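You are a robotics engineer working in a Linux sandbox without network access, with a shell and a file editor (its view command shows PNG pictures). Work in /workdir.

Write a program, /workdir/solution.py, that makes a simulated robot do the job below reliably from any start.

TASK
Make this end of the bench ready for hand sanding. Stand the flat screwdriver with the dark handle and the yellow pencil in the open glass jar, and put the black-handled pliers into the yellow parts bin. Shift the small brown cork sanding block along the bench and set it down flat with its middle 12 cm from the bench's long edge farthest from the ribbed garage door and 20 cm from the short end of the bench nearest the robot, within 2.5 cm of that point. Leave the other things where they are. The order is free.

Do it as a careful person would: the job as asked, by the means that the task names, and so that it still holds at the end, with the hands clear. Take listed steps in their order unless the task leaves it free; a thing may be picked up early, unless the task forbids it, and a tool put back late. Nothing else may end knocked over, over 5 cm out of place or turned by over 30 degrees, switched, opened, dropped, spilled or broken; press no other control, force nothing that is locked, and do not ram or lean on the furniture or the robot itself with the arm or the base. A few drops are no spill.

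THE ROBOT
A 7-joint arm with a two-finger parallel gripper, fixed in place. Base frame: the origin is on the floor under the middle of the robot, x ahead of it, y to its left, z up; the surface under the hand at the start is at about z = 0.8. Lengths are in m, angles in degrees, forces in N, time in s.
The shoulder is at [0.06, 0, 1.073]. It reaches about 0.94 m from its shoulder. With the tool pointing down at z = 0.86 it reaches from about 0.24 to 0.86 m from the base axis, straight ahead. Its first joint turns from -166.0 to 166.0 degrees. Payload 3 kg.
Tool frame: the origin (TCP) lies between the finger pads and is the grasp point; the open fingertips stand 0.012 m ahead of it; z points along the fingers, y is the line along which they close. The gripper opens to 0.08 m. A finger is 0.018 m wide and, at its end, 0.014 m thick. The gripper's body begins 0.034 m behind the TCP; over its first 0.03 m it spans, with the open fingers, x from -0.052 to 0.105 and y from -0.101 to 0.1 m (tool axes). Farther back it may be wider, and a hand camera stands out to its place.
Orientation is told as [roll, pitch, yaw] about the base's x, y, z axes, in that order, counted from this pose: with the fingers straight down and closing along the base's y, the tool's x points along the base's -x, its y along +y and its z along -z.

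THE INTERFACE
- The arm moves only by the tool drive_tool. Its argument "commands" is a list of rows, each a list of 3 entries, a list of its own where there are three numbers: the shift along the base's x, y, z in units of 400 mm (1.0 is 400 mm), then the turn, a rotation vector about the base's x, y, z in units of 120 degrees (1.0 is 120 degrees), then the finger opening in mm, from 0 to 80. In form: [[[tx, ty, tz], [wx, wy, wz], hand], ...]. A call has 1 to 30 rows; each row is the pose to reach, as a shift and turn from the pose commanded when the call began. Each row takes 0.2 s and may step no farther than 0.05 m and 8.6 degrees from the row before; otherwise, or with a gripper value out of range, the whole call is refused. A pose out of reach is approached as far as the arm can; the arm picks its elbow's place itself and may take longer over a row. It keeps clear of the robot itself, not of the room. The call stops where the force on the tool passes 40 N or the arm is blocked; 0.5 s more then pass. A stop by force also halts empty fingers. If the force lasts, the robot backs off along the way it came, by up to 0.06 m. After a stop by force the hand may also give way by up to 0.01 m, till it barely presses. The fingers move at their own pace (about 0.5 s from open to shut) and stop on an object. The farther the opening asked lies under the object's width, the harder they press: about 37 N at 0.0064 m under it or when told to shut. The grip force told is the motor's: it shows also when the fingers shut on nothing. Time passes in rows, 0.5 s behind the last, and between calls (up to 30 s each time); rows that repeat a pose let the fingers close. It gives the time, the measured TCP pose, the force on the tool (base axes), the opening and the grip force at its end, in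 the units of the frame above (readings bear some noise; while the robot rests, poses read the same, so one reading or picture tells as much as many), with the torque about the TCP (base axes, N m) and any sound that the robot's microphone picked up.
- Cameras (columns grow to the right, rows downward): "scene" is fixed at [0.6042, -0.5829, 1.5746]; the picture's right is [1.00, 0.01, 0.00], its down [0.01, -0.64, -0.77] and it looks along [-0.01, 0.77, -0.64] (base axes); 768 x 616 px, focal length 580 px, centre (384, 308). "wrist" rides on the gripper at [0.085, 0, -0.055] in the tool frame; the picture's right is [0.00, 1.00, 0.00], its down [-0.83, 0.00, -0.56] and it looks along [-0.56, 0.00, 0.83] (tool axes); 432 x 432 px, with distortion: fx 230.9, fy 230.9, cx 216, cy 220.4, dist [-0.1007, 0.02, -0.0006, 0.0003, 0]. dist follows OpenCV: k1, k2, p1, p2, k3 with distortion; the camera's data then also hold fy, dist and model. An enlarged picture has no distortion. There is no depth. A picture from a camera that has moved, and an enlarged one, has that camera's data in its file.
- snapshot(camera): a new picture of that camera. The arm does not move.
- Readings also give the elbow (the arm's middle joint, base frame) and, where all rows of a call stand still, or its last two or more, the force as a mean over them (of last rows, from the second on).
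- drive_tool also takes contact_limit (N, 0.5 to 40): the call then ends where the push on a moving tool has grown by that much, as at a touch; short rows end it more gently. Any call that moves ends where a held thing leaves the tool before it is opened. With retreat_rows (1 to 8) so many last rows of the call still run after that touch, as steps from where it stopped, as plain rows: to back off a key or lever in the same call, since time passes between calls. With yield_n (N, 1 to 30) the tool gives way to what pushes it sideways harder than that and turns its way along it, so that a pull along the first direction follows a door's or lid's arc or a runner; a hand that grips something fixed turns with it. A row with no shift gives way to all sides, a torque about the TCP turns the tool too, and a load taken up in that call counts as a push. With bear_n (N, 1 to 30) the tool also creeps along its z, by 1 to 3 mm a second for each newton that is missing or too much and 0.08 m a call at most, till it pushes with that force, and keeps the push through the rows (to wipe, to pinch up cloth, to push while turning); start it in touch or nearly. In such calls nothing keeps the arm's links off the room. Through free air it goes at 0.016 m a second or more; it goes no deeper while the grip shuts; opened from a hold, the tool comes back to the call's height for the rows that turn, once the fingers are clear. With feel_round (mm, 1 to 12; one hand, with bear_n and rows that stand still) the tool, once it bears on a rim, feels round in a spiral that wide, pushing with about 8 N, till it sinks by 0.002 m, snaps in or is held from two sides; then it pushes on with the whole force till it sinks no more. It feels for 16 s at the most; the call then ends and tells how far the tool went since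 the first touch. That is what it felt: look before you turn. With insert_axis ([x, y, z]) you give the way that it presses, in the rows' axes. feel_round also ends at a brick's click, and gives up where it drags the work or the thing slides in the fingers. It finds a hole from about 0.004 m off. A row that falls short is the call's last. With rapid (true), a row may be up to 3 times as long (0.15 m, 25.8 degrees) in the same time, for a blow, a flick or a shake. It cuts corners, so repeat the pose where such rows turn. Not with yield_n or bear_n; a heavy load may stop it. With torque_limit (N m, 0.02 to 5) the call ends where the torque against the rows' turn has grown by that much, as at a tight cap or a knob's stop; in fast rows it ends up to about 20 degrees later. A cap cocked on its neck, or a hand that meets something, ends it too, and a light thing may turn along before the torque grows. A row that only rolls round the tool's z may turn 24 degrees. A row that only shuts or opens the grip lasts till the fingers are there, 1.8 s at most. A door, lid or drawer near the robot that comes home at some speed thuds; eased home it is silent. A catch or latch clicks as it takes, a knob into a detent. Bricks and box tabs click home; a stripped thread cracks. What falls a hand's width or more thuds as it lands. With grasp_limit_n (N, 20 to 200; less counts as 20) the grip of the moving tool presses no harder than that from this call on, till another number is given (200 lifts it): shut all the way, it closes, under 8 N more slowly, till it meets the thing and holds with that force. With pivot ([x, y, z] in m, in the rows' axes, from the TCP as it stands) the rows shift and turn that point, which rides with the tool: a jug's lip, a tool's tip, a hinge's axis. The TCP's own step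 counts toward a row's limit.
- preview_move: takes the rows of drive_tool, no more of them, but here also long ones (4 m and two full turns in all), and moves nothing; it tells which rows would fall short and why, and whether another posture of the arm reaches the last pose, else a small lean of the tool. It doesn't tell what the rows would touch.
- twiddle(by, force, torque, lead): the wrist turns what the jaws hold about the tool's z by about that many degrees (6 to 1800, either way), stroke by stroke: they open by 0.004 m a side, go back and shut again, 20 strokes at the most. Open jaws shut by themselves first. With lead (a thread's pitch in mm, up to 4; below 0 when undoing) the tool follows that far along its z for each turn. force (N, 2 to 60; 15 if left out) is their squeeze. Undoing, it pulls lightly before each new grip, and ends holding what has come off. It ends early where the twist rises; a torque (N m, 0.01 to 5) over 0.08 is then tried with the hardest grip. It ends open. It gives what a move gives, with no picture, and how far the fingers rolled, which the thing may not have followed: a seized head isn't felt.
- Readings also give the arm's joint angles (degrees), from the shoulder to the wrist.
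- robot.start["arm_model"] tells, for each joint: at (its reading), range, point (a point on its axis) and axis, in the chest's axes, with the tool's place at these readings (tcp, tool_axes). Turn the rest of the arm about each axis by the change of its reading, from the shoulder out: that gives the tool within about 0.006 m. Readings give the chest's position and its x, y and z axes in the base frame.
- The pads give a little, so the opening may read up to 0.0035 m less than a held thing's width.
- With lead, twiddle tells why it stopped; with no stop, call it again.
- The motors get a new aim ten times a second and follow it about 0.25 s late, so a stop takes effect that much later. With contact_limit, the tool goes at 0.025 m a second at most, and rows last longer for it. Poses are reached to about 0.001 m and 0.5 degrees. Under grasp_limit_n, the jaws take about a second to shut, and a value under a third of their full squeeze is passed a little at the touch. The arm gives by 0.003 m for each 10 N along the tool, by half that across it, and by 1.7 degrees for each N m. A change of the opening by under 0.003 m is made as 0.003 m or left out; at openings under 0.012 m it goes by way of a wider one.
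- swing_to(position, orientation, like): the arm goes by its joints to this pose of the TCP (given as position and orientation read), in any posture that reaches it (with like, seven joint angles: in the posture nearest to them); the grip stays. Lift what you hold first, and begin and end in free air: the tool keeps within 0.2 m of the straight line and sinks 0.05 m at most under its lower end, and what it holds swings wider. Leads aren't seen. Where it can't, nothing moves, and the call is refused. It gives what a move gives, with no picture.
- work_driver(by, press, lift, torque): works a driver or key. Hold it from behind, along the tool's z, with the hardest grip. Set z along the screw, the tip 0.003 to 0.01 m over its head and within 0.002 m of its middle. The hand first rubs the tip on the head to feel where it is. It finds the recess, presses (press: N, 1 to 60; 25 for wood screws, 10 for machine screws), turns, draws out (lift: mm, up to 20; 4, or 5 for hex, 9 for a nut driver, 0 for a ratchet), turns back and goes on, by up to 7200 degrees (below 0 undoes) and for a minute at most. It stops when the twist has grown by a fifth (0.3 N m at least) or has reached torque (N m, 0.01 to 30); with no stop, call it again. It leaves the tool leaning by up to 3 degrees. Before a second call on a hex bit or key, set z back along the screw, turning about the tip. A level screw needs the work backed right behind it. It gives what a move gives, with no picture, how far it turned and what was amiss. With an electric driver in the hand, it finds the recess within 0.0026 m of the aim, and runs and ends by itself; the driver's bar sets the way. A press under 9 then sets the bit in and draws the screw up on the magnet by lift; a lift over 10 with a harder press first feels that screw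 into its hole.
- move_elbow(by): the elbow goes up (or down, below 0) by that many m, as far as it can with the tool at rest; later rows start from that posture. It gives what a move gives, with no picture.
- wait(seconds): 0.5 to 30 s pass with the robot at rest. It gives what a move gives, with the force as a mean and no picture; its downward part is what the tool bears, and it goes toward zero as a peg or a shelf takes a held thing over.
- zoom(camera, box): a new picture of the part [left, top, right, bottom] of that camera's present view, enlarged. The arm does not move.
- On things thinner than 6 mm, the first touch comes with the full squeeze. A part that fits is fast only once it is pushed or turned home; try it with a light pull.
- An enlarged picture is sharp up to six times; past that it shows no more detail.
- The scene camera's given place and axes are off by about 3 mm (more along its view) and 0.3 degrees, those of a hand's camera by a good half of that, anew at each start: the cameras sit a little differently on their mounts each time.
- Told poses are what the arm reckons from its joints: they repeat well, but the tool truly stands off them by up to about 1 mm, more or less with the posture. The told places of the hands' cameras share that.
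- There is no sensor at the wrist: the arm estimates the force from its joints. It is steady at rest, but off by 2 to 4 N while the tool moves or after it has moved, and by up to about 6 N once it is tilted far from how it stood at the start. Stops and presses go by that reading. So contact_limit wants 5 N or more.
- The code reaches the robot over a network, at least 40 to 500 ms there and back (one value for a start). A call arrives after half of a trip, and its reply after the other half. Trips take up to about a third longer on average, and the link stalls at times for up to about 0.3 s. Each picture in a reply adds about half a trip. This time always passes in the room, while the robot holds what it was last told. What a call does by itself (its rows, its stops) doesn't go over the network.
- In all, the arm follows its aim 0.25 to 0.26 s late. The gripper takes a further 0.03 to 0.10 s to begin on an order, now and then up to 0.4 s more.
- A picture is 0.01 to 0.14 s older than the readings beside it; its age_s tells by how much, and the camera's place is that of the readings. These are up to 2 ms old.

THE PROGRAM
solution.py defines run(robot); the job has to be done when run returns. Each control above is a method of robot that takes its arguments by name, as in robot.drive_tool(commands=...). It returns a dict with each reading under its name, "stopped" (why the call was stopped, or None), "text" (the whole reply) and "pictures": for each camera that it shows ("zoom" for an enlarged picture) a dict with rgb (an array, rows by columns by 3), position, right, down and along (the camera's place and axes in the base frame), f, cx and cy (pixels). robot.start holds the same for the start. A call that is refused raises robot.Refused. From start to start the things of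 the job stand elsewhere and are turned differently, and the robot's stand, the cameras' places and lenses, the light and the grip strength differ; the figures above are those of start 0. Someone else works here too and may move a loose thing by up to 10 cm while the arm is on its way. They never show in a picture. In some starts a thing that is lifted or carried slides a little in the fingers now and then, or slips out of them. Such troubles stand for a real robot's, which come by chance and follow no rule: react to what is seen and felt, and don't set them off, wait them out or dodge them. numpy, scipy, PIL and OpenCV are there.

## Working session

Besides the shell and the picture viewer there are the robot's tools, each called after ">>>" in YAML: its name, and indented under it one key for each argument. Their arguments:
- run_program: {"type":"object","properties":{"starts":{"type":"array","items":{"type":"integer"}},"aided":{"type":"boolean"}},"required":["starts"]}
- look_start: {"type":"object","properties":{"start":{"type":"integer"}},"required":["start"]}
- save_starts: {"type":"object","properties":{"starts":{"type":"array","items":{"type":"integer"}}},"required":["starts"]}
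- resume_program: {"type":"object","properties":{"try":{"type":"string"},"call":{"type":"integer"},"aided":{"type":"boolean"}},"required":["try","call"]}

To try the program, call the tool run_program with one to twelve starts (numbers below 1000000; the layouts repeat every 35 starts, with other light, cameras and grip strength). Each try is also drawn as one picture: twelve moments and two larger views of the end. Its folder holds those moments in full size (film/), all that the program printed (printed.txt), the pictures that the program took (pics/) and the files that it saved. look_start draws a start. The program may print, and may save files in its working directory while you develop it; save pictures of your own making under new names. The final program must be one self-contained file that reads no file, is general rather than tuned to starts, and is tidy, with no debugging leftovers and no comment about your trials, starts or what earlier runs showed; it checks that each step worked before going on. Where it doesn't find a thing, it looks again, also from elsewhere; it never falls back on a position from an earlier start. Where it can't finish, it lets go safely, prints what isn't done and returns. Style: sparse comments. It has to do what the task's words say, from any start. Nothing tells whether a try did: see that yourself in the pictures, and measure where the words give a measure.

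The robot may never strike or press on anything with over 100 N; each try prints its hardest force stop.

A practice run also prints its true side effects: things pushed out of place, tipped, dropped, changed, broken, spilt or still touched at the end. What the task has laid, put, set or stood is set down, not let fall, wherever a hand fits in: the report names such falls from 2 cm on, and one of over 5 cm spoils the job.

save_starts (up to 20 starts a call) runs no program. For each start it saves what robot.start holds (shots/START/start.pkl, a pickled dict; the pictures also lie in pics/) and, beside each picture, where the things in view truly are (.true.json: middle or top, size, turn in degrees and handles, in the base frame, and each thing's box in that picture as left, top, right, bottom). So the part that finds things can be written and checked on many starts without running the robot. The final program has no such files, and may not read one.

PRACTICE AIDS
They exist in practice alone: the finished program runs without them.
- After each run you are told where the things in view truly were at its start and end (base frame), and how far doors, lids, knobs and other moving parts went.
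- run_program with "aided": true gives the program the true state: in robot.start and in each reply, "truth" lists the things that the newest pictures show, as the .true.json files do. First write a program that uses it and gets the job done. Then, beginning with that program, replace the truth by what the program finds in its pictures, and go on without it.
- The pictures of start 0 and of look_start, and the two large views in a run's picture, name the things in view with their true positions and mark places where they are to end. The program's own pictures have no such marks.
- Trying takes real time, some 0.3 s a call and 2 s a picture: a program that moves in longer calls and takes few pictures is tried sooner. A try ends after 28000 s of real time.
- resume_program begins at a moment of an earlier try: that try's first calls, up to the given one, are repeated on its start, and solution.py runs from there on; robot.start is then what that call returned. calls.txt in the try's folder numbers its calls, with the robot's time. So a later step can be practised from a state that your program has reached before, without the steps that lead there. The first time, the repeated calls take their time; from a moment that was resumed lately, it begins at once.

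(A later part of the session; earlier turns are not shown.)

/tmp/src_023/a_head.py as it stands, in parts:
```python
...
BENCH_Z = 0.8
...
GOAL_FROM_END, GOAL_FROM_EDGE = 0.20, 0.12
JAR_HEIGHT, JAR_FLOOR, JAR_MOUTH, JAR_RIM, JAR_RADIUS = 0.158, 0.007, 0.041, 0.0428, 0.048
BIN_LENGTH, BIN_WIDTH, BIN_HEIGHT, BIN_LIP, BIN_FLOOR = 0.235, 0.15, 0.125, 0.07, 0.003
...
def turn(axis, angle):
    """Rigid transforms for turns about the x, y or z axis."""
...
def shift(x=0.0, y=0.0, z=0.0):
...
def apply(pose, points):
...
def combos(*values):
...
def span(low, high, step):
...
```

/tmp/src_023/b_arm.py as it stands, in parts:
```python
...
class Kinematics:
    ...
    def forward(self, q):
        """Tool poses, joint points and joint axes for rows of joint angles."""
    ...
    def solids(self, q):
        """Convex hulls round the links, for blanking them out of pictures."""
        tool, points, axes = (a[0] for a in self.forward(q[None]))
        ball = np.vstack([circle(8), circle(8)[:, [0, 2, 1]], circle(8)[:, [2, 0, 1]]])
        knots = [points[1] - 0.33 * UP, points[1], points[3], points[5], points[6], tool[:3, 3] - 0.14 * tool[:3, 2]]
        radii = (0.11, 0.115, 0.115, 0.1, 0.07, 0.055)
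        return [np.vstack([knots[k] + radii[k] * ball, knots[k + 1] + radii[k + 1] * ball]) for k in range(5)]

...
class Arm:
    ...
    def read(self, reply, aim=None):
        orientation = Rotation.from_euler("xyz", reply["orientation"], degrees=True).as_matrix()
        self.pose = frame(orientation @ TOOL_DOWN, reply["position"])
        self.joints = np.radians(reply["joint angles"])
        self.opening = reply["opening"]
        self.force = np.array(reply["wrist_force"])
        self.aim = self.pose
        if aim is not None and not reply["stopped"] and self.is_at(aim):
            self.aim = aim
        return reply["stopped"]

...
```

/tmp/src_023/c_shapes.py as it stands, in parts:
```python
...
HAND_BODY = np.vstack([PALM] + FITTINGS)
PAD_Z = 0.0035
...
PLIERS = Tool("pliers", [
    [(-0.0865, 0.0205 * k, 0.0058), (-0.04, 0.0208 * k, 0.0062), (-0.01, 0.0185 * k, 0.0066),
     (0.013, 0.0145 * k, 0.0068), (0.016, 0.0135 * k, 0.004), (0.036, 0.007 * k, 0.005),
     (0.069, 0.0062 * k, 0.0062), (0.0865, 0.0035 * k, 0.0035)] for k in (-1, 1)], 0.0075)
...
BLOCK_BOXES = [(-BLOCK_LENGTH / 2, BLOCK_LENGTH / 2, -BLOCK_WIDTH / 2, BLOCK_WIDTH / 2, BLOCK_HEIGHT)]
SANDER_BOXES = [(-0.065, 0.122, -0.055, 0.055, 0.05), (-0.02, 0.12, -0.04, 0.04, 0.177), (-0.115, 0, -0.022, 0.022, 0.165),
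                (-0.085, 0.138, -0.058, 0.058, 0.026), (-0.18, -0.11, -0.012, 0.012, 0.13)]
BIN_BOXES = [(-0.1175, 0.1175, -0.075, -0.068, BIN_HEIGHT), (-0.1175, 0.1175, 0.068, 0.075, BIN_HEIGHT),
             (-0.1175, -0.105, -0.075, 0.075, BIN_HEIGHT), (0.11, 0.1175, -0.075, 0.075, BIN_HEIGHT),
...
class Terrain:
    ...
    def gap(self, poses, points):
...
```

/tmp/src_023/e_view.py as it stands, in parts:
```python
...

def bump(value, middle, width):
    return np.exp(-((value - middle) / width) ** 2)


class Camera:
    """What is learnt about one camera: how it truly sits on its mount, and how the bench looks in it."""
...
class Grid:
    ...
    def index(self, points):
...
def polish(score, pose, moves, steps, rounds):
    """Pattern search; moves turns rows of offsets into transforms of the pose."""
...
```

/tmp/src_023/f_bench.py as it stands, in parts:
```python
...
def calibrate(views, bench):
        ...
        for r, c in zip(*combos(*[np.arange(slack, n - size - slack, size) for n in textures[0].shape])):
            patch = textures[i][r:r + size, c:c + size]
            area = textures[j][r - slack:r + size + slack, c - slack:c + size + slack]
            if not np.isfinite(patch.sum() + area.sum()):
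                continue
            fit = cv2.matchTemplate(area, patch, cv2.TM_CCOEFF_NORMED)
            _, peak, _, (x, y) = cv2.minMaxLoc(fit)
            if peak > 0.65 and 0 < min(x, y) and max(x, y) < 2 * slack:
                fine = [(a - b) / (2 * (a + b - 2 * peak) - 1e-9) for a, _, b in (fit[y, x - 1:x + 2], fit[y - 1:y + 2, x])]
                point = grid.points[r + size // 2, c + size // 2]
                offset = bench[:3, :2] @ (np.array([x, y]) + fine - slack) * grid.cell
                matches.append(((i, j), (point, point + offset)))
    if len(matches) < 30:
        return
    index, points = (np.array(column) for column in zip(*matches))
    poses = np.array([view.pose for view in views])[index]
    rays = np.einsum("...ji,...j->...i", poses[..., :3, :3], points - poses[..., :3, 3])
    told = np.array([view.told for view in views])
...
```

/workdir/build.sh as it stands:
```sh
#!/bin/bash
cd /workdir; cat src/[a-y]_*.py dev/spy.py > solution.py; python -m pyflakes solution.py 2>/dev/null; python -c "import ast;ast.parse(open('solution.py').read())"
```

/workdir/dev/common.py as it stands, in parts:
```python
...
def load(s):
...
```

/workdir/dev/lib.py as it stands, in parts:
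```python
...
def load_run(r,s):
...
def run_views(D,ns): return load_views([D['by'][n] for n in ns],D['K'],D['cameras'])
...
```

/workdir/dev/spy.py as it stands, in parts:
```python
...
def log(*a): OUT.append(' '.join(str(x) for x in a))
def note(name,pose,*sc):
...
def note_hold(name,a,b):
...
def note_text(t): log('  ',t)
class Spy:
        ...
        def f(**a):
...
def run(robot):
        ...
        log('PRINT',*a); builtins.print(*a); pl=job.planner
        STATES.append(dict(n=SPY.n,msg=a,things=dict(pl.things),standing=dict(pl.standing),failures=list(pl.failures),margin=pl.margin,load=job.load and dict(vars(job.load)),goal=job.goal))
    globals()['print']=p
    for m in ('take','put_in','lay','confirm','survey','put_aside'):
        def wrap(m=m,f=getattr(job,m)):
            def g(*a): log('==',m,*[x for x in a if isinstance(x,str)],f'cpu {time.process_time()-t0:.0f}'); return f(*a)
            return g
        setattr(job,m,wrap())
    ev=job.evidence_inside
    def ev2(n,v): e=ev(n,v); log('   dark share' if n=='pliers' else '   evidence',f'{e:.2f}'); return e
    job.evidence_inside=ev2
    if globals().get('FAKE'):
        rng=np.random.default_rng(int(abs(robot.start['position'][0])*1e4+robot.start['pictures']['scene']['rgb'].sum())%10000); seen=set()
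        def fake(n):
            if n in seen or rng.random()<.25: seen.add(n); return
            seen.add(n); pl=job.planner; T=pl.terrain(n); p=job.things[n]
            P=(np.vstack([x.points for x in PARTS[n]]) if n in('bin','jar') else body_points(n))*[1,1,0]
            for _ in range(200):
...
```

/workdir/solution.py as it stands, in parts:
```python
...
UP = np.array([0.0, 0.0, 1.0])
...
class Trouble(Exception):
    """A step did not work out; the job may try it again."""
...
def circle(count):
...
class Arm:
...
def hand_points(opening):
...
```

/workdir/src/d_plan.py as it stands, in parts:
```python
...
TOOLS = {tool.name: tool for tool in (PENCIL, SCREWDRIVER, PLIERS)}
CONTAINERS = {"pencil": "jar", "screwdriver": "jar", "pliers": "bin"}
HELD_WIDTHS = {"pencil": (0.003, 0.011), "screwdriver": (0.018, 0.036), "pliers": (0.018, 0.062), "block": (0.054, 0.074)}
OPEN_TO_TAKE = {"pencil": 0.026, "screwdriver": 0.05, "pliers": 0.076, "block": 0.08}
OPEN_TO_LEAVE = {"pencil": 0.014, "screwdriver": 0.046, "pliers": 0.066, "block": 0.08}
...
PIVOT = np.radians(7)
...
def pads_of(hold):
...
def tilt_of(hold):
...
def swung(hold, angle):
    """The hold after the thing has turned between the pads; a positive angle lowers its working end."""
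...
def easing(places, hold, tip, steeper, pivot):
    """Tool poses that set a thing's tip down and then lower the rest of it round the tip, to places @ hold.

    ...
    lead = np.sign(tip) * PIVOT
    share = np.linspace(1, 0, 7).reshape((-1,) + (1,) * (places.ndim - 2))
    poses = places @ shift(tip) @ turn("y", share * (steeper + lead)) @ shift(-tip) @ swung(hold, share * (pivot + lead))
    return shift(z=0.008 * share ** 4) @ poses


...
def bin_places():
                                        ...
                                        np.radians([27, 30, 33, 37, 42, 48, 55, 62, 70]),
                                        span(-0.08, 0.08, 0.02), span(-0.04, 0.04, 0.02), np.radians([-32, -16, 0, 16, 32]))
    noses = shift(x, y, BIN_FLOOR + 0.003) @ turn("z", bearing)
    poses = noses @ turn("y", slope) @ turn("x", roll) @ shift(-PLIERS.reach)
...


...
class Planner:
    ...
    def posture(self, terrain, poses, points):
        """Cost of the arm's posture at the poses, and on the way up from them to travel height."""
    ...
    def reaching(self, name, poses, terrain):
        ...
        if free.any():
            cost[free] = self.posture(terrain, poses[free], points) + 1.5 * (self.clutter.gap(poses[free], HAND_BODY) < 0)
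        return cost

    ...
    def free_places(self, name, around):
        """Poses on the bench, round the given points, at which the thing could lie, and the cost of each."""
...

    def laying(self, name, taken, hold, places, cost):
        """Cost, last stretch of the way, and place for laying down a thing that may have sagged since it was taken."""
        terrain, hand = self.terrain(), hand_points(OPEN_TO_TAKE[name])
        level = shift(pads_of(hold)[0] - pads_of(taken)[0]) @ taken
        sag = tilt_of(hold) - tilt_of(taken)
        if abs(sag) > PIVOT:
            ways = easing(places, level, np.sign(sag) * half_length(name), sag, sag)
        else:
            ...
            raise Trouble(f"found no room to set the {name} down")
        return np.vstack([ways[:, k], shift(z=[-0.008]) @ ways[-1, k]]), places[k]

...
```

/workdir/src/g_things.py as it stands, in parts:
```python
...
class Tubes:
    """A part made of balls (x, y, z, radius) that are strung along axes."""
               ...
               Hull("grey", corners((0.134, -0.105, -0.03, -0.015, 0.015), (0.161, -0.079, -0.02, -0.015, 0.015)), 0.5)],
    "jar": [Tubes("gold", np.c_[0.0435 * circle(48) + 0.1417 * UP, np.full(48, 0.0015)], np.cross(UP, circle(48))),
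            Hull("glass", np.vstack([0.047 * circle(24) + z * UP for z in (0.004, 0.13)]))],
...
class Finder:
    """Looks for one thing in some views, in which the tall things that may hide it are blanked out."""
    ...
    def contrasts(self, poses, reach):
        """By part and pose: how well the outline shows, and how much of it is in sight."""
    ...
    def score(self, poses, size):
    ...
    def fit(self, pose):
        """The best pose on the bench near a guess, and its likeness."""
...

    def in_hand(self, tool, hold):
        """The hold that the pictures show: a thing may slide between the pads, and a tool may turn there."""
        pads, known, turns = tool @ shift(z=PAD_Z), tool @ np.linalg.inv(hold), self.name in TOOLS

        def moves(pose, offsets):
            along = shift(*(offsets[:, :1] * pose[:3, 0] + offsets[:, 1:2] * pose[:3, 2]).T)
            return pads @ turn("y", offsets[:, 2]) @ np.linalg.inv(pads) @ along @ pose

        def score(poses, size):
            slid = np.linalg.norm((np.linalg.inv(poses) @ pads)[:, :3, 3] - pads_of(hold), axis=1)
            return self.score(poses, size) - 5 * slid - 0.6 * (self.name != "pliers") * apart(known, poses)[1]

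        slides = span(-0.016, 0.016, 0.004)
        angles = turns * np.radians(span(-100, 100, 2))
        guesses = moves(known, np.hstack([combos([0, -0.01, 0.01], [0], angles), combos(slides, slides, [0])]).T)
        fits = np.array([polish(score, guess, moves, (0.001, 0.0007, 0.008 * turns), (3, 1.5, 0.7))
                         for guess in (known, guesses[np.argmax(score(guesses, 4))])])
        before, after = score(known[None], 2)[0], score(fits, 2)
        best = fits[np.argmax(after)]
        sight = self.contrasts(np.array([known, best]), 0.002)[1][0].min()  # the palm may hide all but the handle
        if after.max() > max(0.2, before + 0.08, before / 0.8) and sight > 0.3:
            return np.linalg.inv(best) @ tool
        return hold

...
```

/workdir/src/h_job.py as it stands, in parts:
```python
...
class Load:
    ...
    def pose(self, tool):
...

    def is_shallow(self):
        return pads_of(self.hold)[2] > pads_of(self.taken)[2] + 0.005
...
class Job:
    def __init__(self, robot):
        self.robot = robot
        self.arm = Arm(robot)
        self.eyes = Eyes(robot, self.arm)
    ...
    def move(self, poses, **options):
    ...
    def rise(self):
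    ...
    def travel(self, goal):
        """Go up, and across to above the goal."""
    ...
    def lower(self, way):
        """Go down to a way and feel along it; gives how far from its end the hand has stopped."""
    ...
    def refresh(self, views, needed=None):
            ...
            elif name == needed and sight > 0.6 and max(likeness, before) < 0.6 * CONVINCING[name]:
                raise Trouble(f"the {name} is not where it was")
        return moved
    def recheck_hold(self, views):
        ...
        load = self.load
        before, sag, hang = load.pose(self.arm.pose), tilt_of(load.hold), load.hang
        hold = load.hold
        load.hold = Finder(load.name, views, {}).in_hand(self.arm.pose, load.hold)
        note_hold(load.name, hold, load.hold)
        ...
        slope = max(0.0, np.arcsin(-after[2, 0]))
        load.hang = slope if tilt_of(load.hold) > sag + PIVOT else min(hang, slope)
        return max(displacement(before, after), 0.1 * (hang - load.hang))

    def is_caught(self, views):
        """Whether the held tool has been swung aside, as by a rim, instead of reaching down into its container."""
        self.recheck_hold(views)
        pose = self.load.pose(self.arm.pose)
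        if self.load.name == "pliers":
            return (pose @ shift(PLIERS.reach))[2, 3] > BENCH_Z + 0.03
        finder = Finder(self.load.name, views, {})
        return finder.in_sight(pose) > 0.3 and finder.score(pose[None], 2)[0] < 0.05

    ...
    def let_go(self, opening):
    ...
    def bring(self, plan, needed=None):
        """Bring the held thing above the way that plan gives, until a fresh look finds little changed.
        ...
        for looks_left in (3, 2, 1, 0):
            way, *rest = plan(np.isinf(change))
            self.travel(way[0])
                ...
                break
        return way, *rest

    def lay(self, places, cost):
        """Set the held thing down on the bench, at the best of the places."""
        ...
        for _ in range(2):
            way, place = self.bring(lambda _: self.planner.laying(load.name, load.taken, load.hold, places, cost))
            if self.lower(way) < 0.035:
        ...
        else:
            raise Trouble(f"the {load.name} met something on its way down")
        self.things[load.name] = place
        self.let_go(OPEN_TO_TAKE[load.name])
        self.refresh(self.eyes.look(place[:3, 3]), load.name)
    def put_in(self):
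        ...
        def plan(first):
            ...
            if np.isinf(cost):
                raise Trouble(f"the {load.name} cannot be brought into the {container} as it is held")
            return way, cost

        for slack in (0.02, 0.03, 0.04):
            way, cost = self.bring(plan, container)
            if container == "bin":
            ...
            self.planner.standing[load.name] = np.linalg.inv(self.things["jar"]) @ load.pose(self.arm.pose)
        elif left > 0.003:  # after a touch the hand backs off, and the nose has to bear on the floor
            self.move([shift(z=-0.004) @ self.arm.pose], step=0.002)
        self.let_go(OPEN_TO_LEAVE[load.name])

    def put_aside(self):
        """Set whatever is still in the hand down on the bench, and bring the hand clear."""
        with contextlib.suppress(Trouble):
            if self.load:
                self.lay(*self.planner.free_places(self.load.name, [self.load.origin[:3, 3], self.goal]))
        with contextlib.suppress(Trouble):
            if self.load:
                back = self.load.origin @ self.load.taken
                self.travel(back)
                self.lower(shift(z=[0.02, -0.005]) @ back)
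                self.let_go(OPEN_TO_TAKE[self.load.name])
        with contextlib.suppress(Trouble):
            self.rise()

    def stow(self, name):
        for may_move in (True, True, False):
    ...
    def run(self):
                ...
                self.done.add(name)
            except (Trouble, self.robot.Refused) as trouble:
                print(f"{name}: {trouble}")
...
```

View /workdir/v.png

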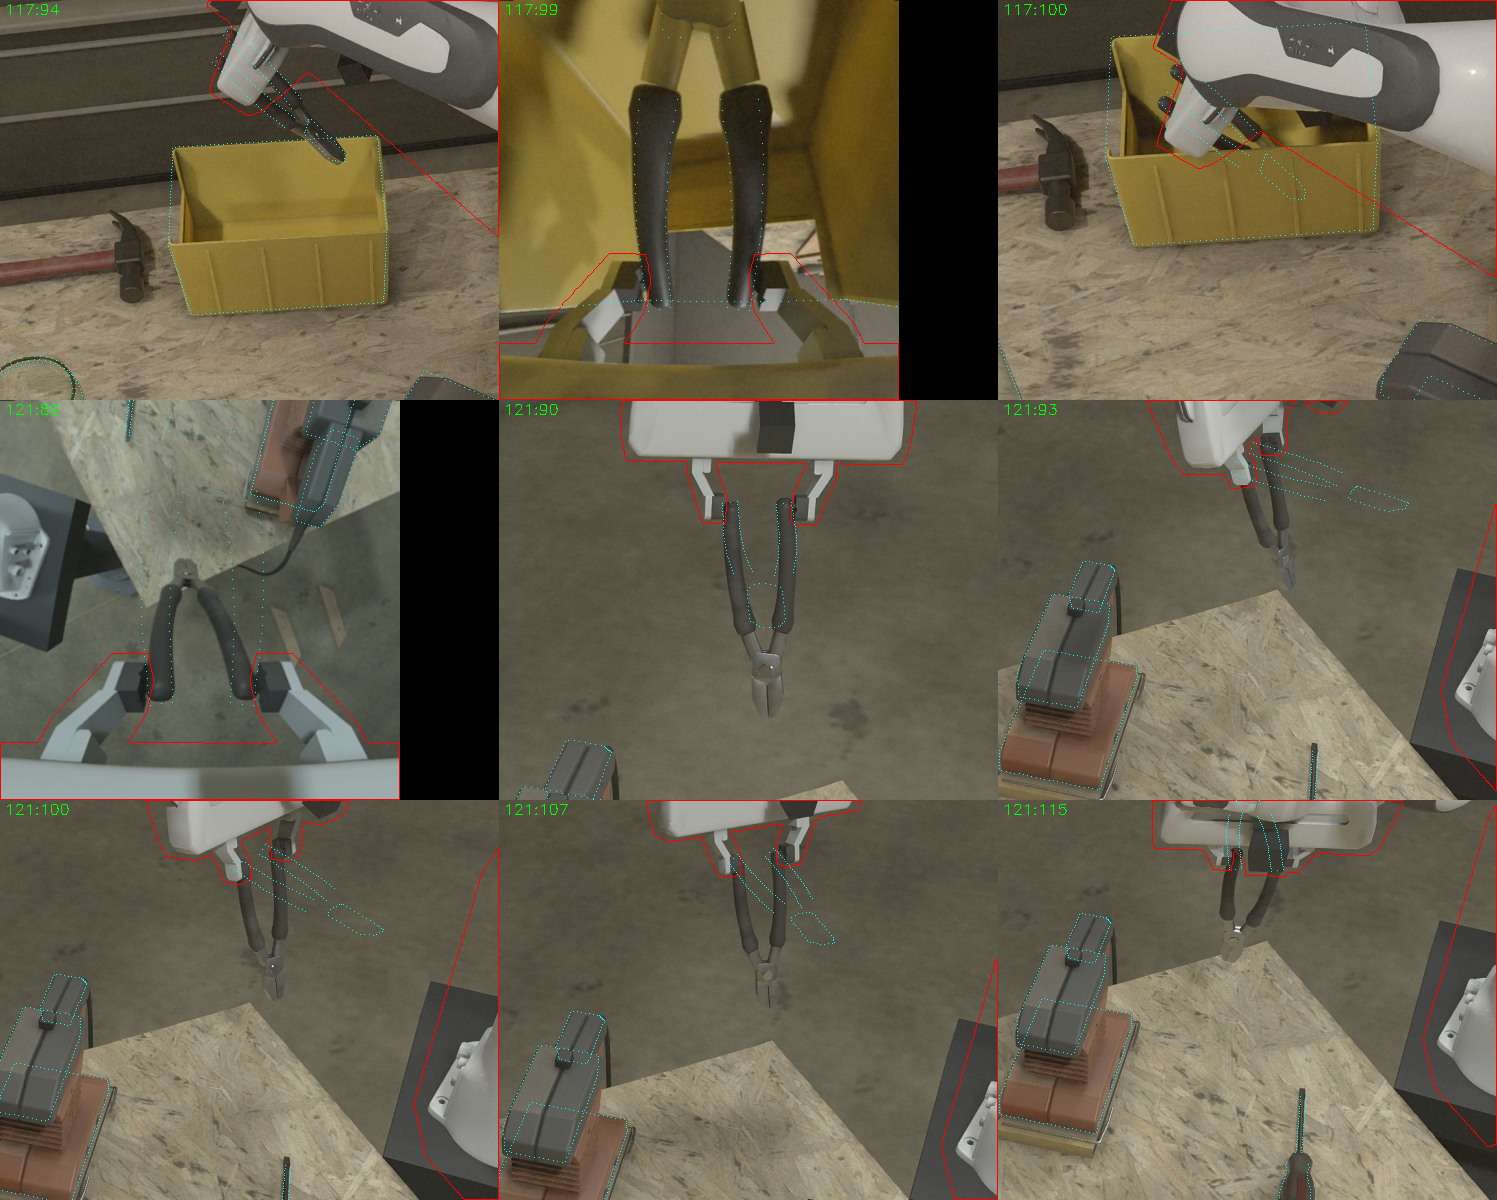

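```bash
cd /workdir/dev && cat > t_121.py <<'EOF'
from lib import *
D=load_run('028','121')
for n in (89,92,99,106,114):
    x=D['by'][n]; V=run_views(D,[n,n+1]); tool=x['pose']; hold=x['held'][1]; f=Finder('pliers',V,{})
    A=np.radians(np.arange(0,101,10)); P=np.array([tool@np.linalg.inv(swung(hold,a)) for a in A])
    print(n,f.score(P,4).round(2)); 
    pads=tool@shift(z=PAD_Z)
    def moves(pose,o):
        along=shift(*(o[:,:1]*pose[:3,0]+o[:,1:2]*pose[:3,2]).T); return pads@turn('y',o[:,2])@np.linalg.inv(pads)@along@pose
    def moves2(pose,o):
        c=shift(*pads_of(hold)); return moves(pose,o)@c@turn('z',o[:,3])@np.linalg.inv(c)
    for mv,st in ((moves,(.001,.0007,.008)),(moves2,(.001,.0007,.008,.008))):
        p=polish(f.score,P[8],mv,st,(3,1.5,.7)); h=np.linalg.inv(p)@tool; c=f.contrasts(p[None],.0016)
        print('   ',np.degrees(tilt_of(h)-tilt_of(hold)).round(),(pads_of(h)*1000).round(),np.degrees(np.arcsin(h[0,1])).round(),f.score(p[None],2).round(2),c[0].T.round(2),c[1].T.round(2),[Finder('pliers',[v],{}).contrasts(p[None],.0016)[0].T.round(2) for v in V])
EOF
python t_121.py
```

```text
89 [0.12 0.22 0.17 0.17 0.14 0.12 0.1  0.07 0.14 0.06 0.04]
    83.0 [-83.   0.   7.] 0.0 [0.14] [[0.18 0.07]] [[1.86 2.4 ]] [array([[0.26, 0.13]]), array([[0.07, 0.  ]])]
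    76.0 [-78.  -1.   0.] -6.0 [0.47] [[0.65 0.11]] [[1.84 2.4 ]] [array([[ 0.68, -0.  ]]), array([[0.54, 0.21]])]
92 [ 0.    0.02 -0.02  0.01  0.06  0.05  0.07  0.1   0.1   0.1   0.03]
    83.0 [-83.  -0.   8.] 0.0 [0.15] [[0.2  0.05]] [[1.54 2.4 ]] [array([[0.34, 0.11]]), array([[-0.02, -0.01]])]
    73.0 [-74.  -1.   0.] -7.0 [0.39] [[0.5  0.19]] [[1.63 2.4 ]] [array([[0.68, 0.11]]), array([[0.21, 0.24]])]
99 [-0.01 -0.05 -0.05 -0.04  0.01 -0.    0.12  0.1   0.1  -0.03 -0.03]
    79.0 [-42.  -0.   4.] 0.0 [0.21] [[0.27 0.1 ]] [[0.81 2.4 ]] [array([[0.29, 0.13]]), array([[0.18, 0.06]])]
    76.0 [-67.  -0.  -1.] -6.0 [0.39] [[0.52 0.12]] [[1.46 2.4 ]] [array([[0.72, 0.03]]), array([[0.22, 0.2 ]])]
106 [-0.02 -0.04 -0.05 -0.06 -0.    0.12  0.26  0.1   0.09  0.01 -0.07]
    75.0 [-46.  -0.   6.] 0.0 [0.2] [[0.24 0.12]] [[0.92 2.4 ]] [array([[0.21, 0.14]]), array([[0.21, 0.08]])]
    75.0 [-83.  -0.   6.] -6.0 [0.4] [[0.54 0.14]] [[1.82 2.4 ]] [array([[0.62, 0.05]]), array([[0.38, 0.21]])]
114 [-0.05 -0.05  0.    0.05  0.08  0.13  0.25  0.35  0.31  0.11  0.04]
    82.0 [-73.  -0.   1.] 0.0 [0.22] [[0.32 0.01]] [[1.48 2.4 ]] [array([[ 0.45, -0.01]]), array([[0.12, 0.03]])]
    80.0 [-82.   0.  -1.] -3.0 [0.47] [[0.7  0.02]] [[1.63 2.4 ]] [array([[0.8, 0.1]]), array([[ 0.47, -0.07]])]
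```

```bash
cd /workdir && cp src/g_things.py /tmp/g_old.py && python - <<'EOF'
p='src/g_things.py'; s=open(p).read()
a=s.index('    def in_hand(self'); b=s.index('        before, after = score(known[None], 2)[0]')
s=s[:a]+'''    def in_hand(self, tool, hold):
        """The hold that the pictures show: a thing may slide between the pads, a tool may turn, pliers may skew too."""
        pads, known = tool @ shift(z=PAD_Z), tool @ np.linalg.inv(hold)
        turns, swings = self.name in TOOLS, self.name == "pliers"

        def moves(pose, offsets):
            along = shift(*(offsets[:, :1] * pose[:3, 0] + offsets[:, 1:2] * pose[:3, 2]).T)
            skew = shift(*pads_of(hold)) @ turn("z", offsets[:, 3]) @ shift(*-pads_of(hold))
            return pads @ turn("y", offsets[:, 2]) @ np.linalg.inv(pads) @ along @ pose @ skew

        def score(poses, size):
            slid = np.linalg.norm((np.linalg.inv(poses) @ pads)[:, :3, 3] - pads_of(hold), axis=1)
            turned = (poses[:, :3, 0] - known[:3, 0]) @ tool[:3, :3] * [not swings, 1, not swings]
            return self.score(poses, size) - 5 * slid - 0.6 * np.linalg.norm(turned, axis=1)

        slides = span(-0.016, 0.016, 0.004)
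        angles, skews = np.radians(span(-100, 100, 2) if turns else [0]), np.radians([0, -5, 5] if swings else [0])
        guesses = moves(known, np.hstack([combos([0, -0.01, 0.01], [0], angles, skews), combos(slides, slides, [0], [0])]).T)
        fits = np.array([polish(score, guess, moves, (0.001, 0.0007, 0.008 * turns, 0.008 * swings), (3, 1.5, 0.7))
                         for guess in (known, guesses[np.argmax(score(guesses, 4))])])
'''+s[b:]
open(p,'w').write(s)
p='src/h_job.py'; s=open(p).read()
s=s.replace('''        elif left > 0.003:  # after a touch the hand backs off, and the nose has to bear on the floor
''','''        else:  # the nose has to bear on the floor, and after a touch the hand backs off a little
''')
open(p,'w').write(s)
EOF
cd dev; cat > t_ih2.py <<'EOF'
from lib import *
import sys,time
New=Finder; G=dict(globals()); exec(open('/tmp/g_old.py').read(),G); Old=G['Finder']
ds=sorted(glob.glob('/workdir/runs/01[3-9]_start*')+glob.glob('/workdir/runs/02[0-9]_start*'))[int(sys.argv[1])::2]; N=0; T=0
for d in ds:
    if not os.path.exists(d+'/pics.pkl'): continue
    r,s=d.split('/')[-1].split('_start'); D=load_run(r,s)
    for x in D['pics']:
        if x['cam']!='wrist' or not x['held'] or x['held'][0]!='pliers' or x['n']+1 not in D['by']: continue
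        V=run_views(D,[x['n'],x['n']+1]); tool,hold=x['pose'],x['held'][1]; t0=time.time(); f=New('pliers',V,{}); a=f.in_hand(tool,hold); T+=time.time()-t0; b=Old('pliers',V,{}).in_hand(tool,hold); N+=1
        P=[tool@np.linalg.inv(h) for h in (hold,b,a)]; nose=[(p@shift(PLIERS.reach))[:3,3] for p in P]
        if np.linalg.norm(nose[1]-nose[2])>.004:
            t=x['truth'].get('pliers')
            print(f"{r}:{s}:{x['n']}",'low' if tool[2,3]<1 else 'up ',*['| %3.0f %3.0f x%3.0f s%.2f'%(np.degrees(tilt_of(h)-tilt_of(hold)),np.degrees(np.arcsin(h[0,1])),1000*pads_of(h)[0],f.score(p[None],2)[0])+(' e%s'%((np.linalg.inv(p)@np.r_[t['centre'],1])[:3]*1000).round().astype(int) if t else '') for h,p in zip((hold,b,a),P)],flush=True)
print(N,T/N)
EOF
(timeout 570 python t_ih2.py 0 > o0.txt 2>&1 &) ; timeout 570 python t_ih2.py 1 > o1.txt 2>&1; sleep 5; cat o0.txt o1.txt | tr -s ' '
```

```text
014:87:145 low | 0 0 x-66 s0.28 e[ 1 -9 8] | -10 -0 x-66 s0.38 e[ 2 -9 -3] | -7 -1 x-66 s0.41 e[ 1 -10 0]
017:102:102 up | 0 0 x-65 s0.27 e[ 1 -8 -5] | 1 0 x-64 s0.41 e[ 2 -8 -2] | 1 -1 x-66 s0.41 e[ 1 -6 -2]
022:96:115 up | 0 0 x-66 s0.19 e[ 0 -7 0] | -3 -0 x-66 s0.28 e[ 0 -7 -2] | 0 0 x-66 s0.19 e[ 0 -7 0]
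023:110:65 up | 0 -0 x-67 s0.38 | 0 -0 x-67 s0.38 | -5 -1 x-66 s0.50
023:112:89 up | 0 0 x-62 s0.30 | -3 -0 x-64 s0.57 | -1 1 x-62 s0.57
023:112:97 low | 0 -0 x-64 s0.15 | -7 -0 x-61 s0.43 | -5 1 x-61 s0.44
026:103:87 up | 0 0 x-66 s0.01 e[-15 -6 -47] | 40 0 x-69 s0.60 e[ 4 -6 -2] | 42 -1 x-69 s0.66 e[ 4 -7 -1]
026:103:92 up | 0 0 x-69 s0.25 e[ 5 -5 -7] | 0 0 x-69 s0.25 e[ 5 -5 -7] | 5 -2 x-71 s0.43 e[ 3 -8 0]
026:103:97 low | 0 0 x-69 s-0.00 e[-25 -10 56] | -56 0 x-71 s0.28 e[ -2 -10 -4] | -55 1 x-70 s0.31 e[-2 -9 -1]
026:113:58 up | 0 0 x-66 s-0.01 e[-16 -7 -44] | 37 -0 x-66 s0.71 e[ 4 -7 -4] | 39 -1 x-68 s0.79 e[ 2 -8 -2]
027:114:87 up | 0 0 x-66 s0.45 e[ 0 -9 -4] | 2 -0 x-66 s0.60 e[ 1 -9 0] | 0 -1 x-66 s0.60 e[ 1 -7 -2]
028:124:90 up | 0 -0 x-66 s0.42 | 0 -0 x-66 s0.42 | 1 -2 x-66 s0.62
028:126:70 low | 0 -0 x-65 s0.38 | -11 0 x-67 s0.56 | -8 1 x-68 s0.59
122 0.13950873202964909
013:76:119 up | 0 -0 x-66 s0.20 e[ 2 -8 0] | -1 -0 x-64 s0.33 e[ 3 -8 1] | -2 -2 x-64 s0.36 e[ 3 -5 -1]
013:88:120 up | 0 0 x-64 s0.12 e[ 3 -8 -8] | 2 0 x-70 s0.33 e[-3 -8 1] | 3 -1 x-68 s0.35 e[-1 -7 1]
014:91:65 low | 0 0 x-66 s0.41 e[-1 -7 6] | -8 -0 x-67 s0.56 e[-2 -7 0] | -2 -1 x-67 s0.55 e[-2 -8 2]
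017:103:69 up | 0 -0 x-64 s0.26 e[12 -5 -6] | 0 -0 x-64 s0.26 e[12 -5 -6] | 4 -2 x-67 s0.42 e[10 -9 -4]
017:103:78 low | 0 -0 x-64 s0.01 e[ -4 -11 47] | -40 0 x-60 s0.32 e[ 13 -11 -3] | -41 1 x-64 s0.35 e[ 9 -9 -3]
017:93:99 up | 0 0 x-66 s0.50 e[ 2 -10 0] | 0 0 x-66 s0.50 e[ 2 -10 0] | 1 2 x-69 s0.68 e[-1 -8 1]
017:97:102 up | 0 -0 x-68 s0.30 e[-2 -8 -5] | 4 -0 x-66 s0.44 e[ 1 -8 -1] | 4 -2 x-67 s0.45 e[ 0 -6 -1]
017:99:89 up | 0 -0 x-15 s0.41 e[ 0 -8 0] | 0 -0 x-15 s0.41 e[ 0 -8 0] | -2 -3 x-18 s0.59 e[-3 -7 -2]
017:99:92 up | 0 -0 x-15 s0.38 e[ 0 -9 -2] | -4 0 x-16 s0.49 e[-2 -9 -3] | -1 -2 x-14 s0.54 e[ 2 -8 -2]
023:111:116 up | 0 0 x-66 s0.12 | 0 0 x-64 s0.31 | -0 -3 x-64 s0.37
027:111:273 low | 0 0 x-66 s0.31 e[2 8 8] | -7 0 x-70 s0.41 e[-2 8 2] | 0 0 x-66 s0.31 e[2 8 8]
028:121:89 up | 0 -0 x-71 s0.11 | 0 -0 x-71 s0.11 | 76 -6 x-78 s0.47
028:121:92 up | 0 -0 x-71 s0.02 | 0 -0 x-71 s0.02 | 70 -7 x-72 s0.36
028:121:99 up | 0 -0 x-71 s-0.01 | 0 -0 x-71 s-0.01 | 73 -6 x-79 s0.41
028:121:106 up | 0 -0 x-71 s-0.02 | 0 -0 x-71 s-0.02 | 72 -6 x-70 s0.30
028:121:114 up | 0 -0 x-71 s-0.05 | 77 0 x-68 s0.25 | 78 -2 x-77 s0.46
028:121:119 up | 0 0 x-68 s0.28 | 0 0 x-68 s0.28 | 1 -2 x-77 s0.45
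143 0.1425003471908036
```

```bash
cd /workdir && ./build.sh && python - <<'EOF'
import glob,re,numpy as np
for f in sorted(glob.glob('/workdir/runs/02[378]*/log.txt')):
    last={}; n=0; step=''
    for l in open(f):
        m=re.match(r'(\d+) ',l)
        if m: n=m[1]
        if l.startswith('=='): step=l.split()[1]
        m=re.match(r' +see (\w+) \[(.*?)\]',l)
        if m:
            p=np.array(m[2].split(),float)
            if m[1] in last and np.linalg.norm(p-last[m[1]])>.015 and step=='take': print(f.split('/')[-2],n,last[m[1]],l.strip())
            last[m[1]]=p
EOF
```

```text
023_start105 97 [0.528 0.051 0.812] see screwdriver [0.534 0.034 0.812] -81  [0.34 0.2  0.54]
023_start105 100 [0.534 0.034 0.812] see screwdriver [0.526 0.06  0.812] -78  [0.21 0.23 0.54]
023_start106 70 [0.428 0.466 0.812] see screwdriver [0.462 0.448 0.812] -37  [0.28 0.26 0.91]
023_start106 73 [0.462 0.448 0.812] see screwdriver [0.433 0.463 0.812] -33  [0.23 0.28 0.91]
023_start106 133 [0.67  0.626 0.8  ] see sander [0.653 0.626 0.8  ] 144  [0.11 0.11 0.52]
023_start108 19 [0.899 0.192 0.8  ] see bin [0.888 0.21  0.8  ] -69  [0.3  0.32 0.31]
023_start108 112 [ 0.56  -0.045  0.812] see screwdriver [ 0.5   -0.007  0.812] 140  [0.15 0.07 0.42]
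023_start108 137 [ 0.5   -0.007  0.812] see screwdriver [ 0.56  -0.046  0.812] -78  [0.51 0.52 2.05]
023_start111 146 [0.171 0.683 0.812] see screwdriver [0.164 0.669 0.812] -123  [0.46 0.24 1.72]
028_start117 144 [ 0.799 -0.179  0.8  ] see block [ 0.816 -0.177  0.8  ] -179  [0.5  0.48 0.69]
028_start123 131 [0.429 0.077 0.812] see screwdriver [0.419 0.096 0.812] -78  [0.48 0.5  2.04]
028_start127 176 [0.635 0.477 0.8  ] see block [0.65  0.494 0.8  ] 42  [0.36 0.63 1.02]
```

```bash
cd /workdir && cp -r src /tmp/src_028 && python - <<'EOF'
import re
def sub(s,a,b):
    assert s.count(a)==1,(s.count(a),a); return s.replace(a,b)
p='src/h_job.py'; s=open(p).read()
s=re.sub(r'\n +note(_hold|_text)?\(.*','',s)
s=sub(s,'        hold = load.hold\n','')
s=sub(s,'''    def is_shallow(self):''','''    def level(self):
        """The hold once the thing lies on the bench again."""
        return shift(pads_of(self.hold)[0] - pads_of(self.taken)[0]) @ self.taken

    def sag(self):
        return tilt_of(self.hold) - tilt_of(self.taken)

    def is_shallow(self):''')
s=sub(s,'before, sag, hang = load.pose(self.arm.pose), tilt_of(load.hold), load.hang','before, sag, hang = load.pose(self.arm.pose), load.sag(), load.hang')
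s=sub(s,'slope if tilt_of(load.hold) > sag + PIVOT','slope if load.sag() > sag + PIVOT')
s=sub(s,'way, *rest = plan(np.isinf(change))','way = plan(np.isinf(change))')
s=sub(s,'        return way, *rest\n','        return way\n')
s=sub(s,'way, place = self.bring(lambda _: self.planner.laying(load.name, load.taken, load.hold, places, cost))','way = self.bring(lambda _: self.planner.laying(load.name, load.level(), load.sag(), places, cost))')
s=sub(s,'''            raise Trouble(f"the {load.name} met something on its way down")
        self.things[load.name] = place
''','''            raise Trouble(f"something is in the way of setting the {load.name} down")
        self.things[load.name] = place = way[-2] @ np.linalg.inv(load.level())
''')
s=sub(s,'''                raise Trouble(f"the {load.name} cannot be brought into the {container} as it is held")
            return way, cost
''','''                raise Trouble(f"found no way into the {container} with this hold")
            return way
''')
s=sub(s,'way, cost = self.bring(plan, container)','way = self.bring(plan, container)')
s=sub(s,'raise Trouble(f"the {name} is not where it was")','raise Trouble(f"lost sight of the {name}")')
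a=s.index('    def put_aside(self'); b=s.index('    def stow(self')
s=s[:a]+'''    def put_aside(self):
        """Set whatever is still in the hand down on the bench, and bring the hand clear."""
        with contextlib.suppress(*self.setbacks):
            if self.load:
                self.lay(*self.planner.free_places(self.load.name, [self.load.origin[:3, 3], self.goal]))
        with contextlib.suppress(*self.setbacks):
            if self.load:
                back = self.load.origin @ self.load.taken
                self.travel(back)
                self.lower(shift(z=[0.02, -0.005]) @ back)
                self.let_go(OPEN_TO_TAKE[self.load.name])
        with contextlib.suppress(*self.setbacks):
            self.rise()

'''+s[b:]
s=sub(s,'        self.robot = robot\n        self.arm = Arm(robot)','        self.setbacks = (Trouble, robot.Refused)\n        self.arm = Arm(robot)')
s=sub(s,'except (Trouble, self.robot.Refused) as trouble','except self.setbacks as trouble')
open(p,'w').write(s)
p='src/d_plan.py'; s=open(p).read()
s=sub(s,'''    def laying(self, name, taken, hold, places, cost):
        """Cost, last stretch of the way, and place for laying down a thing that may have sagged since it was taken."""
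        terrain, hand = self.terrain(), hand_points(OPEN_TO_TAKE[name])
        level = shift(pads_of(hold)[0] - pads_of(taken)[0]) @ taken
        sag = tilt_of(hold) - tilt_of(taken)
''','''    def laying(self, name, level, sag, places, cost):
        """The last stretch of the way that lays a thing, sagged or not, on the bench; it ends a little too low."""
        terrain, hand = self.terrain(), hand_points(OPEN_TO_TAKE[name])
''')
s=sub(s,'@ ways[-1, k]]), places[k]','@ ways[-1, k]])')
open(p,'w').write(s)
p='dev/spy.py'; s=open(p).read()
s=sub(s,"    ev=job.evidence_inside\n","""    for m,tag in (('search',''),('track',''),('in_jar',' in jar')):
        def wrap(tag=tag,f=getattr(Finder,m)):
            def g(self,*a):
                r=f(self,*a)
                if r[0] is not None and (tag or len(a)!=4): note(self.name+tag,*r)
                return r
            return g
        setattr(Finder,m,wrap())
    rh,lo=job.recheck_hold,job.lower
    def rh2(v): h=job.load.hold; r=rh(v); note_hold(job.load.name,h,job.load.hold); return r
    def lo2(w):
        r=lo(w)
        if job.load: note_text(f'put {job.load.name}: cost 0 left {r:.3f}')
        return r
    job.recheck_hold,job.lower=rh2,lo2
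    ev=job.evidence_inside
""")
open(p,'w').write(s)
EOF
cat > final.sh <<'EOF'
#!/bin/bash
cd /workdir; cat src/[a-y]_*.py > solution.py; python -c "import ast;ast.parse(open('solution.py').read())"
EOF
chmod +x final.sh; ./final.sh; grep -n "note" solution.py; python -m pyflakes solution.py; python -m pycodestyle --max-line-length=125 solution.py 2>&1 | head; awk 'length>120' solution.py | wc -l; awk 'length>120{print FILENAME":"FNR": "length}' src/*.py; grep -n -B3 "^# ------" solution.py | grep -v "^--" | head -40
```

```text
python3.13: No module named pycodestyle
10
src/c_shapes.py:76: 123
src/d_plan.py:7: 122
src/d_plan.py:83: 121
src/d_plan.py:101: 124
src/d_plan.py:210: 122
src/f_bench.py:110: 124
src/g_things.py:74: 121
src/g_things.py:87: 121
src/g_things.py:138: 121
src/g_things.py:223: 125
21-    """A step did not work out; the job may try it again."""
22-
23-
24:# ---------------------------------------------------------------- geometry
89-    return np.c_[np.cos(angle), np.sin(angle), np.zeros(count)]
90-
91-
92:# ---------------------------------------------------------------- arm
265-            self.swing(self.kinematics.forward(q[None])[0][0], q)
266-        self.swing(pose, goal)
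267-
268:# ---------------------------------------------------------------- shapes
392-
393-
394-
395:# ---------------------------------------------------------------- planning
762-        path[1:-1] = self.kinematics.raised(path, ndimage.maximum_filter1d(heights, 3) - heights)[1:-1]
763-        return path, q[1]
764-
765:# ---------------------------------------------------------------- pictures
920-
921-
922-
923:# ---------------------------------------------------------------- the bench
1074-            camera.bench_colour = np.median(colours, 0)
1075-
1076-
1077:# ---------------------------------------------------------------- finding things
1333-        return max(shares)
1334-
1335-
1336:# ---------------------------------------------------------------- the job
python3.13: No module named pyflakes
```

```bash
cd /workdir && python - <<'EOF'
import glob
def sub(p,a,b):
    s=open(p).read(); assert s.count(a)==1,(p,s.count(a),a); open(p,'w').write(s.replace(a,b))
sub('src/c_shapes.py','''SANDER_BOXES = [(-0.065, 0.122, -0.055, 0.055, 0.05), (-0.02, 0.12, -0.04, 0.04, 0.177), (-0.115, 0, -0.022, 0.022, 0.165),
                (-0.085, 0.138, -0.058, 0.058, 0.026), (-0.18, -0.11, -0.012, 0.012, 0.13)]''','''SANDER_BOXES = [(-0.065, 0.122, -0.055, 0.055, 0.05), (-0.02, 0.12, -0.04, 0.04, 0.177),
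                (-0.115, 0, -0.022, 0.022, 0.165), (-0.085, 0.138, -0.058, 0.058, 0.026),
                (-0.18, -0.11, -0.012, 0.012, 0.13)]''')
sub('src/d_plan.py','''"pliers": (0.018, 0.062), "block"''','''"pliers": (0.018, 0.062),
               "block"''')
sub('src/d_plan.py','''    poses = places @ shift(tip) @ turn("y", share * (steeper + lead)) @ shift(-tip) @ swung(hold, share * (pivot + lead))
    return shift(z=0.008 * share ** 4) @ poses''','''    poses = places @ shift(tip) @ turn("y", share * (steeper + lead)) @ shift(-tip)
    return shift(z=0.008 * share ** 4) @ poses @ swung(hold, share * (pivot + lead))''')
sub('src/d_plan.py','''span(-0.04, 0.04, 0.02), np.radians([-32''','''span(-0.04, 0.04, 0.02),
                                        np.radians([-32''')
sub('src/d_plan.py','''            cost[free] = self.posture(terrain, poses[free], points) + 1.5 * (self.clutter.gap(poses[free], HAND_BODY) < 0)
''','''            cluttered = self.clutter.gap(poses[free], HAND_BODY) < 0
            cost[free] = self.posture(terrain, poses[free], points) + 1.5 * cluttered
''')
sub('src/f_bench.py','''                fine = [(a - b) / (2 * (a + b - 2 * peak) - 1e-9) for a, _, b in (fit[y, x - 1:x + 2], fit[y - 1:y + 2, x])]''','''                fine = [(a - b) / (2 * (a + b - 2 * peak) - 1e-9)
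                        for a, _, b in (fit[y, x - 1:x + 2], fit[y - 1:y + 2, x])]''')
sub('src/g_things.py','''    "jar": [Tubes("gold", np.c_[0.0435 * circle(48) + 0.1417 * UP, np.full(48, 0.0015)], np.cross(UP, circle(48))),''','''    "jar": [Tubes("gold", np.c_[0.0435 * circle(48) + 0.1417 * UP, np.full(48, 0.0015)], np.cross(UP, circle(48))),''')
sub('src/g_things.py','''        guesses = moves(known, np.hstack([combos([0, -0.01, 0.01], [0], angles, skews), combos(slides, slides, [0], [0])]).T)
''','''        guesses = moves(known, np.hstack([combos([0, -0.01, 0.01], [0], angles, skews),
                                          combos(slides, slides, [0], [0])]).T)
''')
EOF
cat > final.sh <<'EOF'
#!/bin/bash
cd /workdir; python - <<'PY'
import glob,ast
s='\n\n\n'.join(open(f).read().strip('\n') for f in sorted(glob.glob('src/[a-y]_*.py')))+'\n'
ast.parse(s); open('solution.py','w').write(s)
PY
EOF
./final.sh; awk 'length>120{print FILENAME":"FNR": "$0}' src/*.py; python - <<'EOF'
import ast,collections
t=ast.parse(open('/workdir/solution.py').read()); loads=collections.Counter()
for n in ast.walk(t):
    if isinstance(n,ast.Name) and isinstance(n.ctx,ast.Load): loads[n.id]+=1
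    if isinstance(n,ast.Attribute) and isinstance(n.ctx,ast.Load): loads[n.attr]+=1
for n in ast.walk(t):
    if isinstance(n,(ast.FunctionDef,ast.ClassDef)) and not loads[n.name] and not n.name.startswith('__'): print('unused def',n.name)
    if isinstance(n,ast.Attribute) and isinstance(n.ctx,ast.Store) and not loads[n.attr]: print('unused attr',n.attr,n.lineno)
    if isinstance(n,ast.FunctionDef):
        L={m.id for m in ast.walk(n) if isinstance(m,ast.Name) and isinstance(m.ctx,ast.Load)}
        S={m.id for m in ast.walk(n) if isinstance(m,ast.Name) and isinstance(m.ctx,ast.Store)}|{a.arg for a in n.args.args}
        if S-L-{'_','self'}: print(n.name,S-L-{'_','self'})
for n in t.body:
    if isinstance(n,ast.Assign):
        for m in ast.walk(n):
            if isinstance(m,ast.Name) and isinstance(m.ctx,ast.Store) and not loads[m.id]: print('unused const',m.id)
EOF
```

```text
src/g_things.py:74:                Hull("grey", corners((0.134, -0.105, -0.03, -0.015, 0.015), (0.161, -0.079, -0.02, -0.015, 0.015)), 0.5)],
src/g_things.py:87: CONVINCING = {"bin": 0.35, "sander": 0.18, "jar": 0.17, "block": 0.3, "screwdriver": 0.29, "pliers": 0.29, "pencil": 0.5}
src/g_things.py:138:         rubber, ferrule = (apply(pose, shift(span(*xs, 0.001))[:, :3, 3]) for xs in ((-0.073, -0.067), (-0.066, -0.059)))
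unused def bump
solids {'axes'}
unused attr force 199
unused const JAR_RIM
```

```bash
cd /workdir && python - <<'EOF'
def sub(p,a,b):
    s=open(p).read(); assert s.count(a)==1,(p,s.count(a),a); open(p,'w').write(s.replace(a,b))
sub('src/e_view.py','''def bump(value, middle, width):
    return np.exp(-((value - middle) / width) ** 2)


''','')
sub('src/b_arm.py','tool, points, axes = (a[0] for a in self.forward(q[None]))','tool, points, _ = (a[0] for a in self.forward(q[None]))')
sub('src/b_arm.py','''        self.force = np.array(reply["wrist_force"])
''','')
sub('src/a_head.py','JAR_MOUTH, JAR_RIM, JAR_RADIUS = 0.158, 0.007, 0.041, 0.0428, 0.048','JAR_MOUTH, JAR_RADIUS = 0.158, 0.007, 0.041, 0.048')
sub('src/g_things.py','''(0.161, -0.079, -0.02, -0.015, 0.015)), 0.5)],''','''(0.161, -0.079, -0.02, -0.015, 0.015)),
                    weight=0.5)],''')
sub('src/g_things.py','''"block": 0.3, "screwdriver": 0.29, "pliers"''','''"block": 0.3,
              "screwdriver": 0.29, "pliers"''')
sub('src/g_things.py','''(apply(pose, shift(span(*xs, 0.001))[:, :3, 3]) for xs in ((-0.073''','''(apply(pose, shift(span(*xs, 0.001))[:, :3, 3])
                           for xs in ((-0.073''')
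sub('src/h_job.py','''        pose = self.load.pose(self.arm.pose)
        if self.load.name == "pliers":
            return (pose @ shift(PLIERS.reach))[2, 3] > BENCH_Z + 0.03
        finder = Finder(self.load.name, views, {})
''','''        if self.load.name == "pliers":
            return self.nose_gap() > 0.025
        finder, pose = Finder(self.load.name, views, {}), self.load.pose(self.arm.pose)
''')
sub('src/h_job.py','''    def is_caught(self, views):''','''    def nose_gap(self):
        """How high the nose of the held pliers is over the bin's floor."""
        nose = self.load.pose(self.arm.pose) @ shift(PLIERS.reach)
        return max(0.0, nose[2, 3] - BENCH_Z - BIN_FLOOR - 0.003)

    def is_caught(self, views):''')
sub('src/h_job.py','''            self.move([shift(z=-0.004) @ self.arm.pose], step=0.002)
''','''            self.move([shift(z=-self.nose_gap()) @ self.arm.pose], step=0.002, contact_limit=6)
            self.move([shift(z=-0.004) @ self.arm.pose], step=0.002)
''')
EOF
./build.sh
```

```text
(no output)
```

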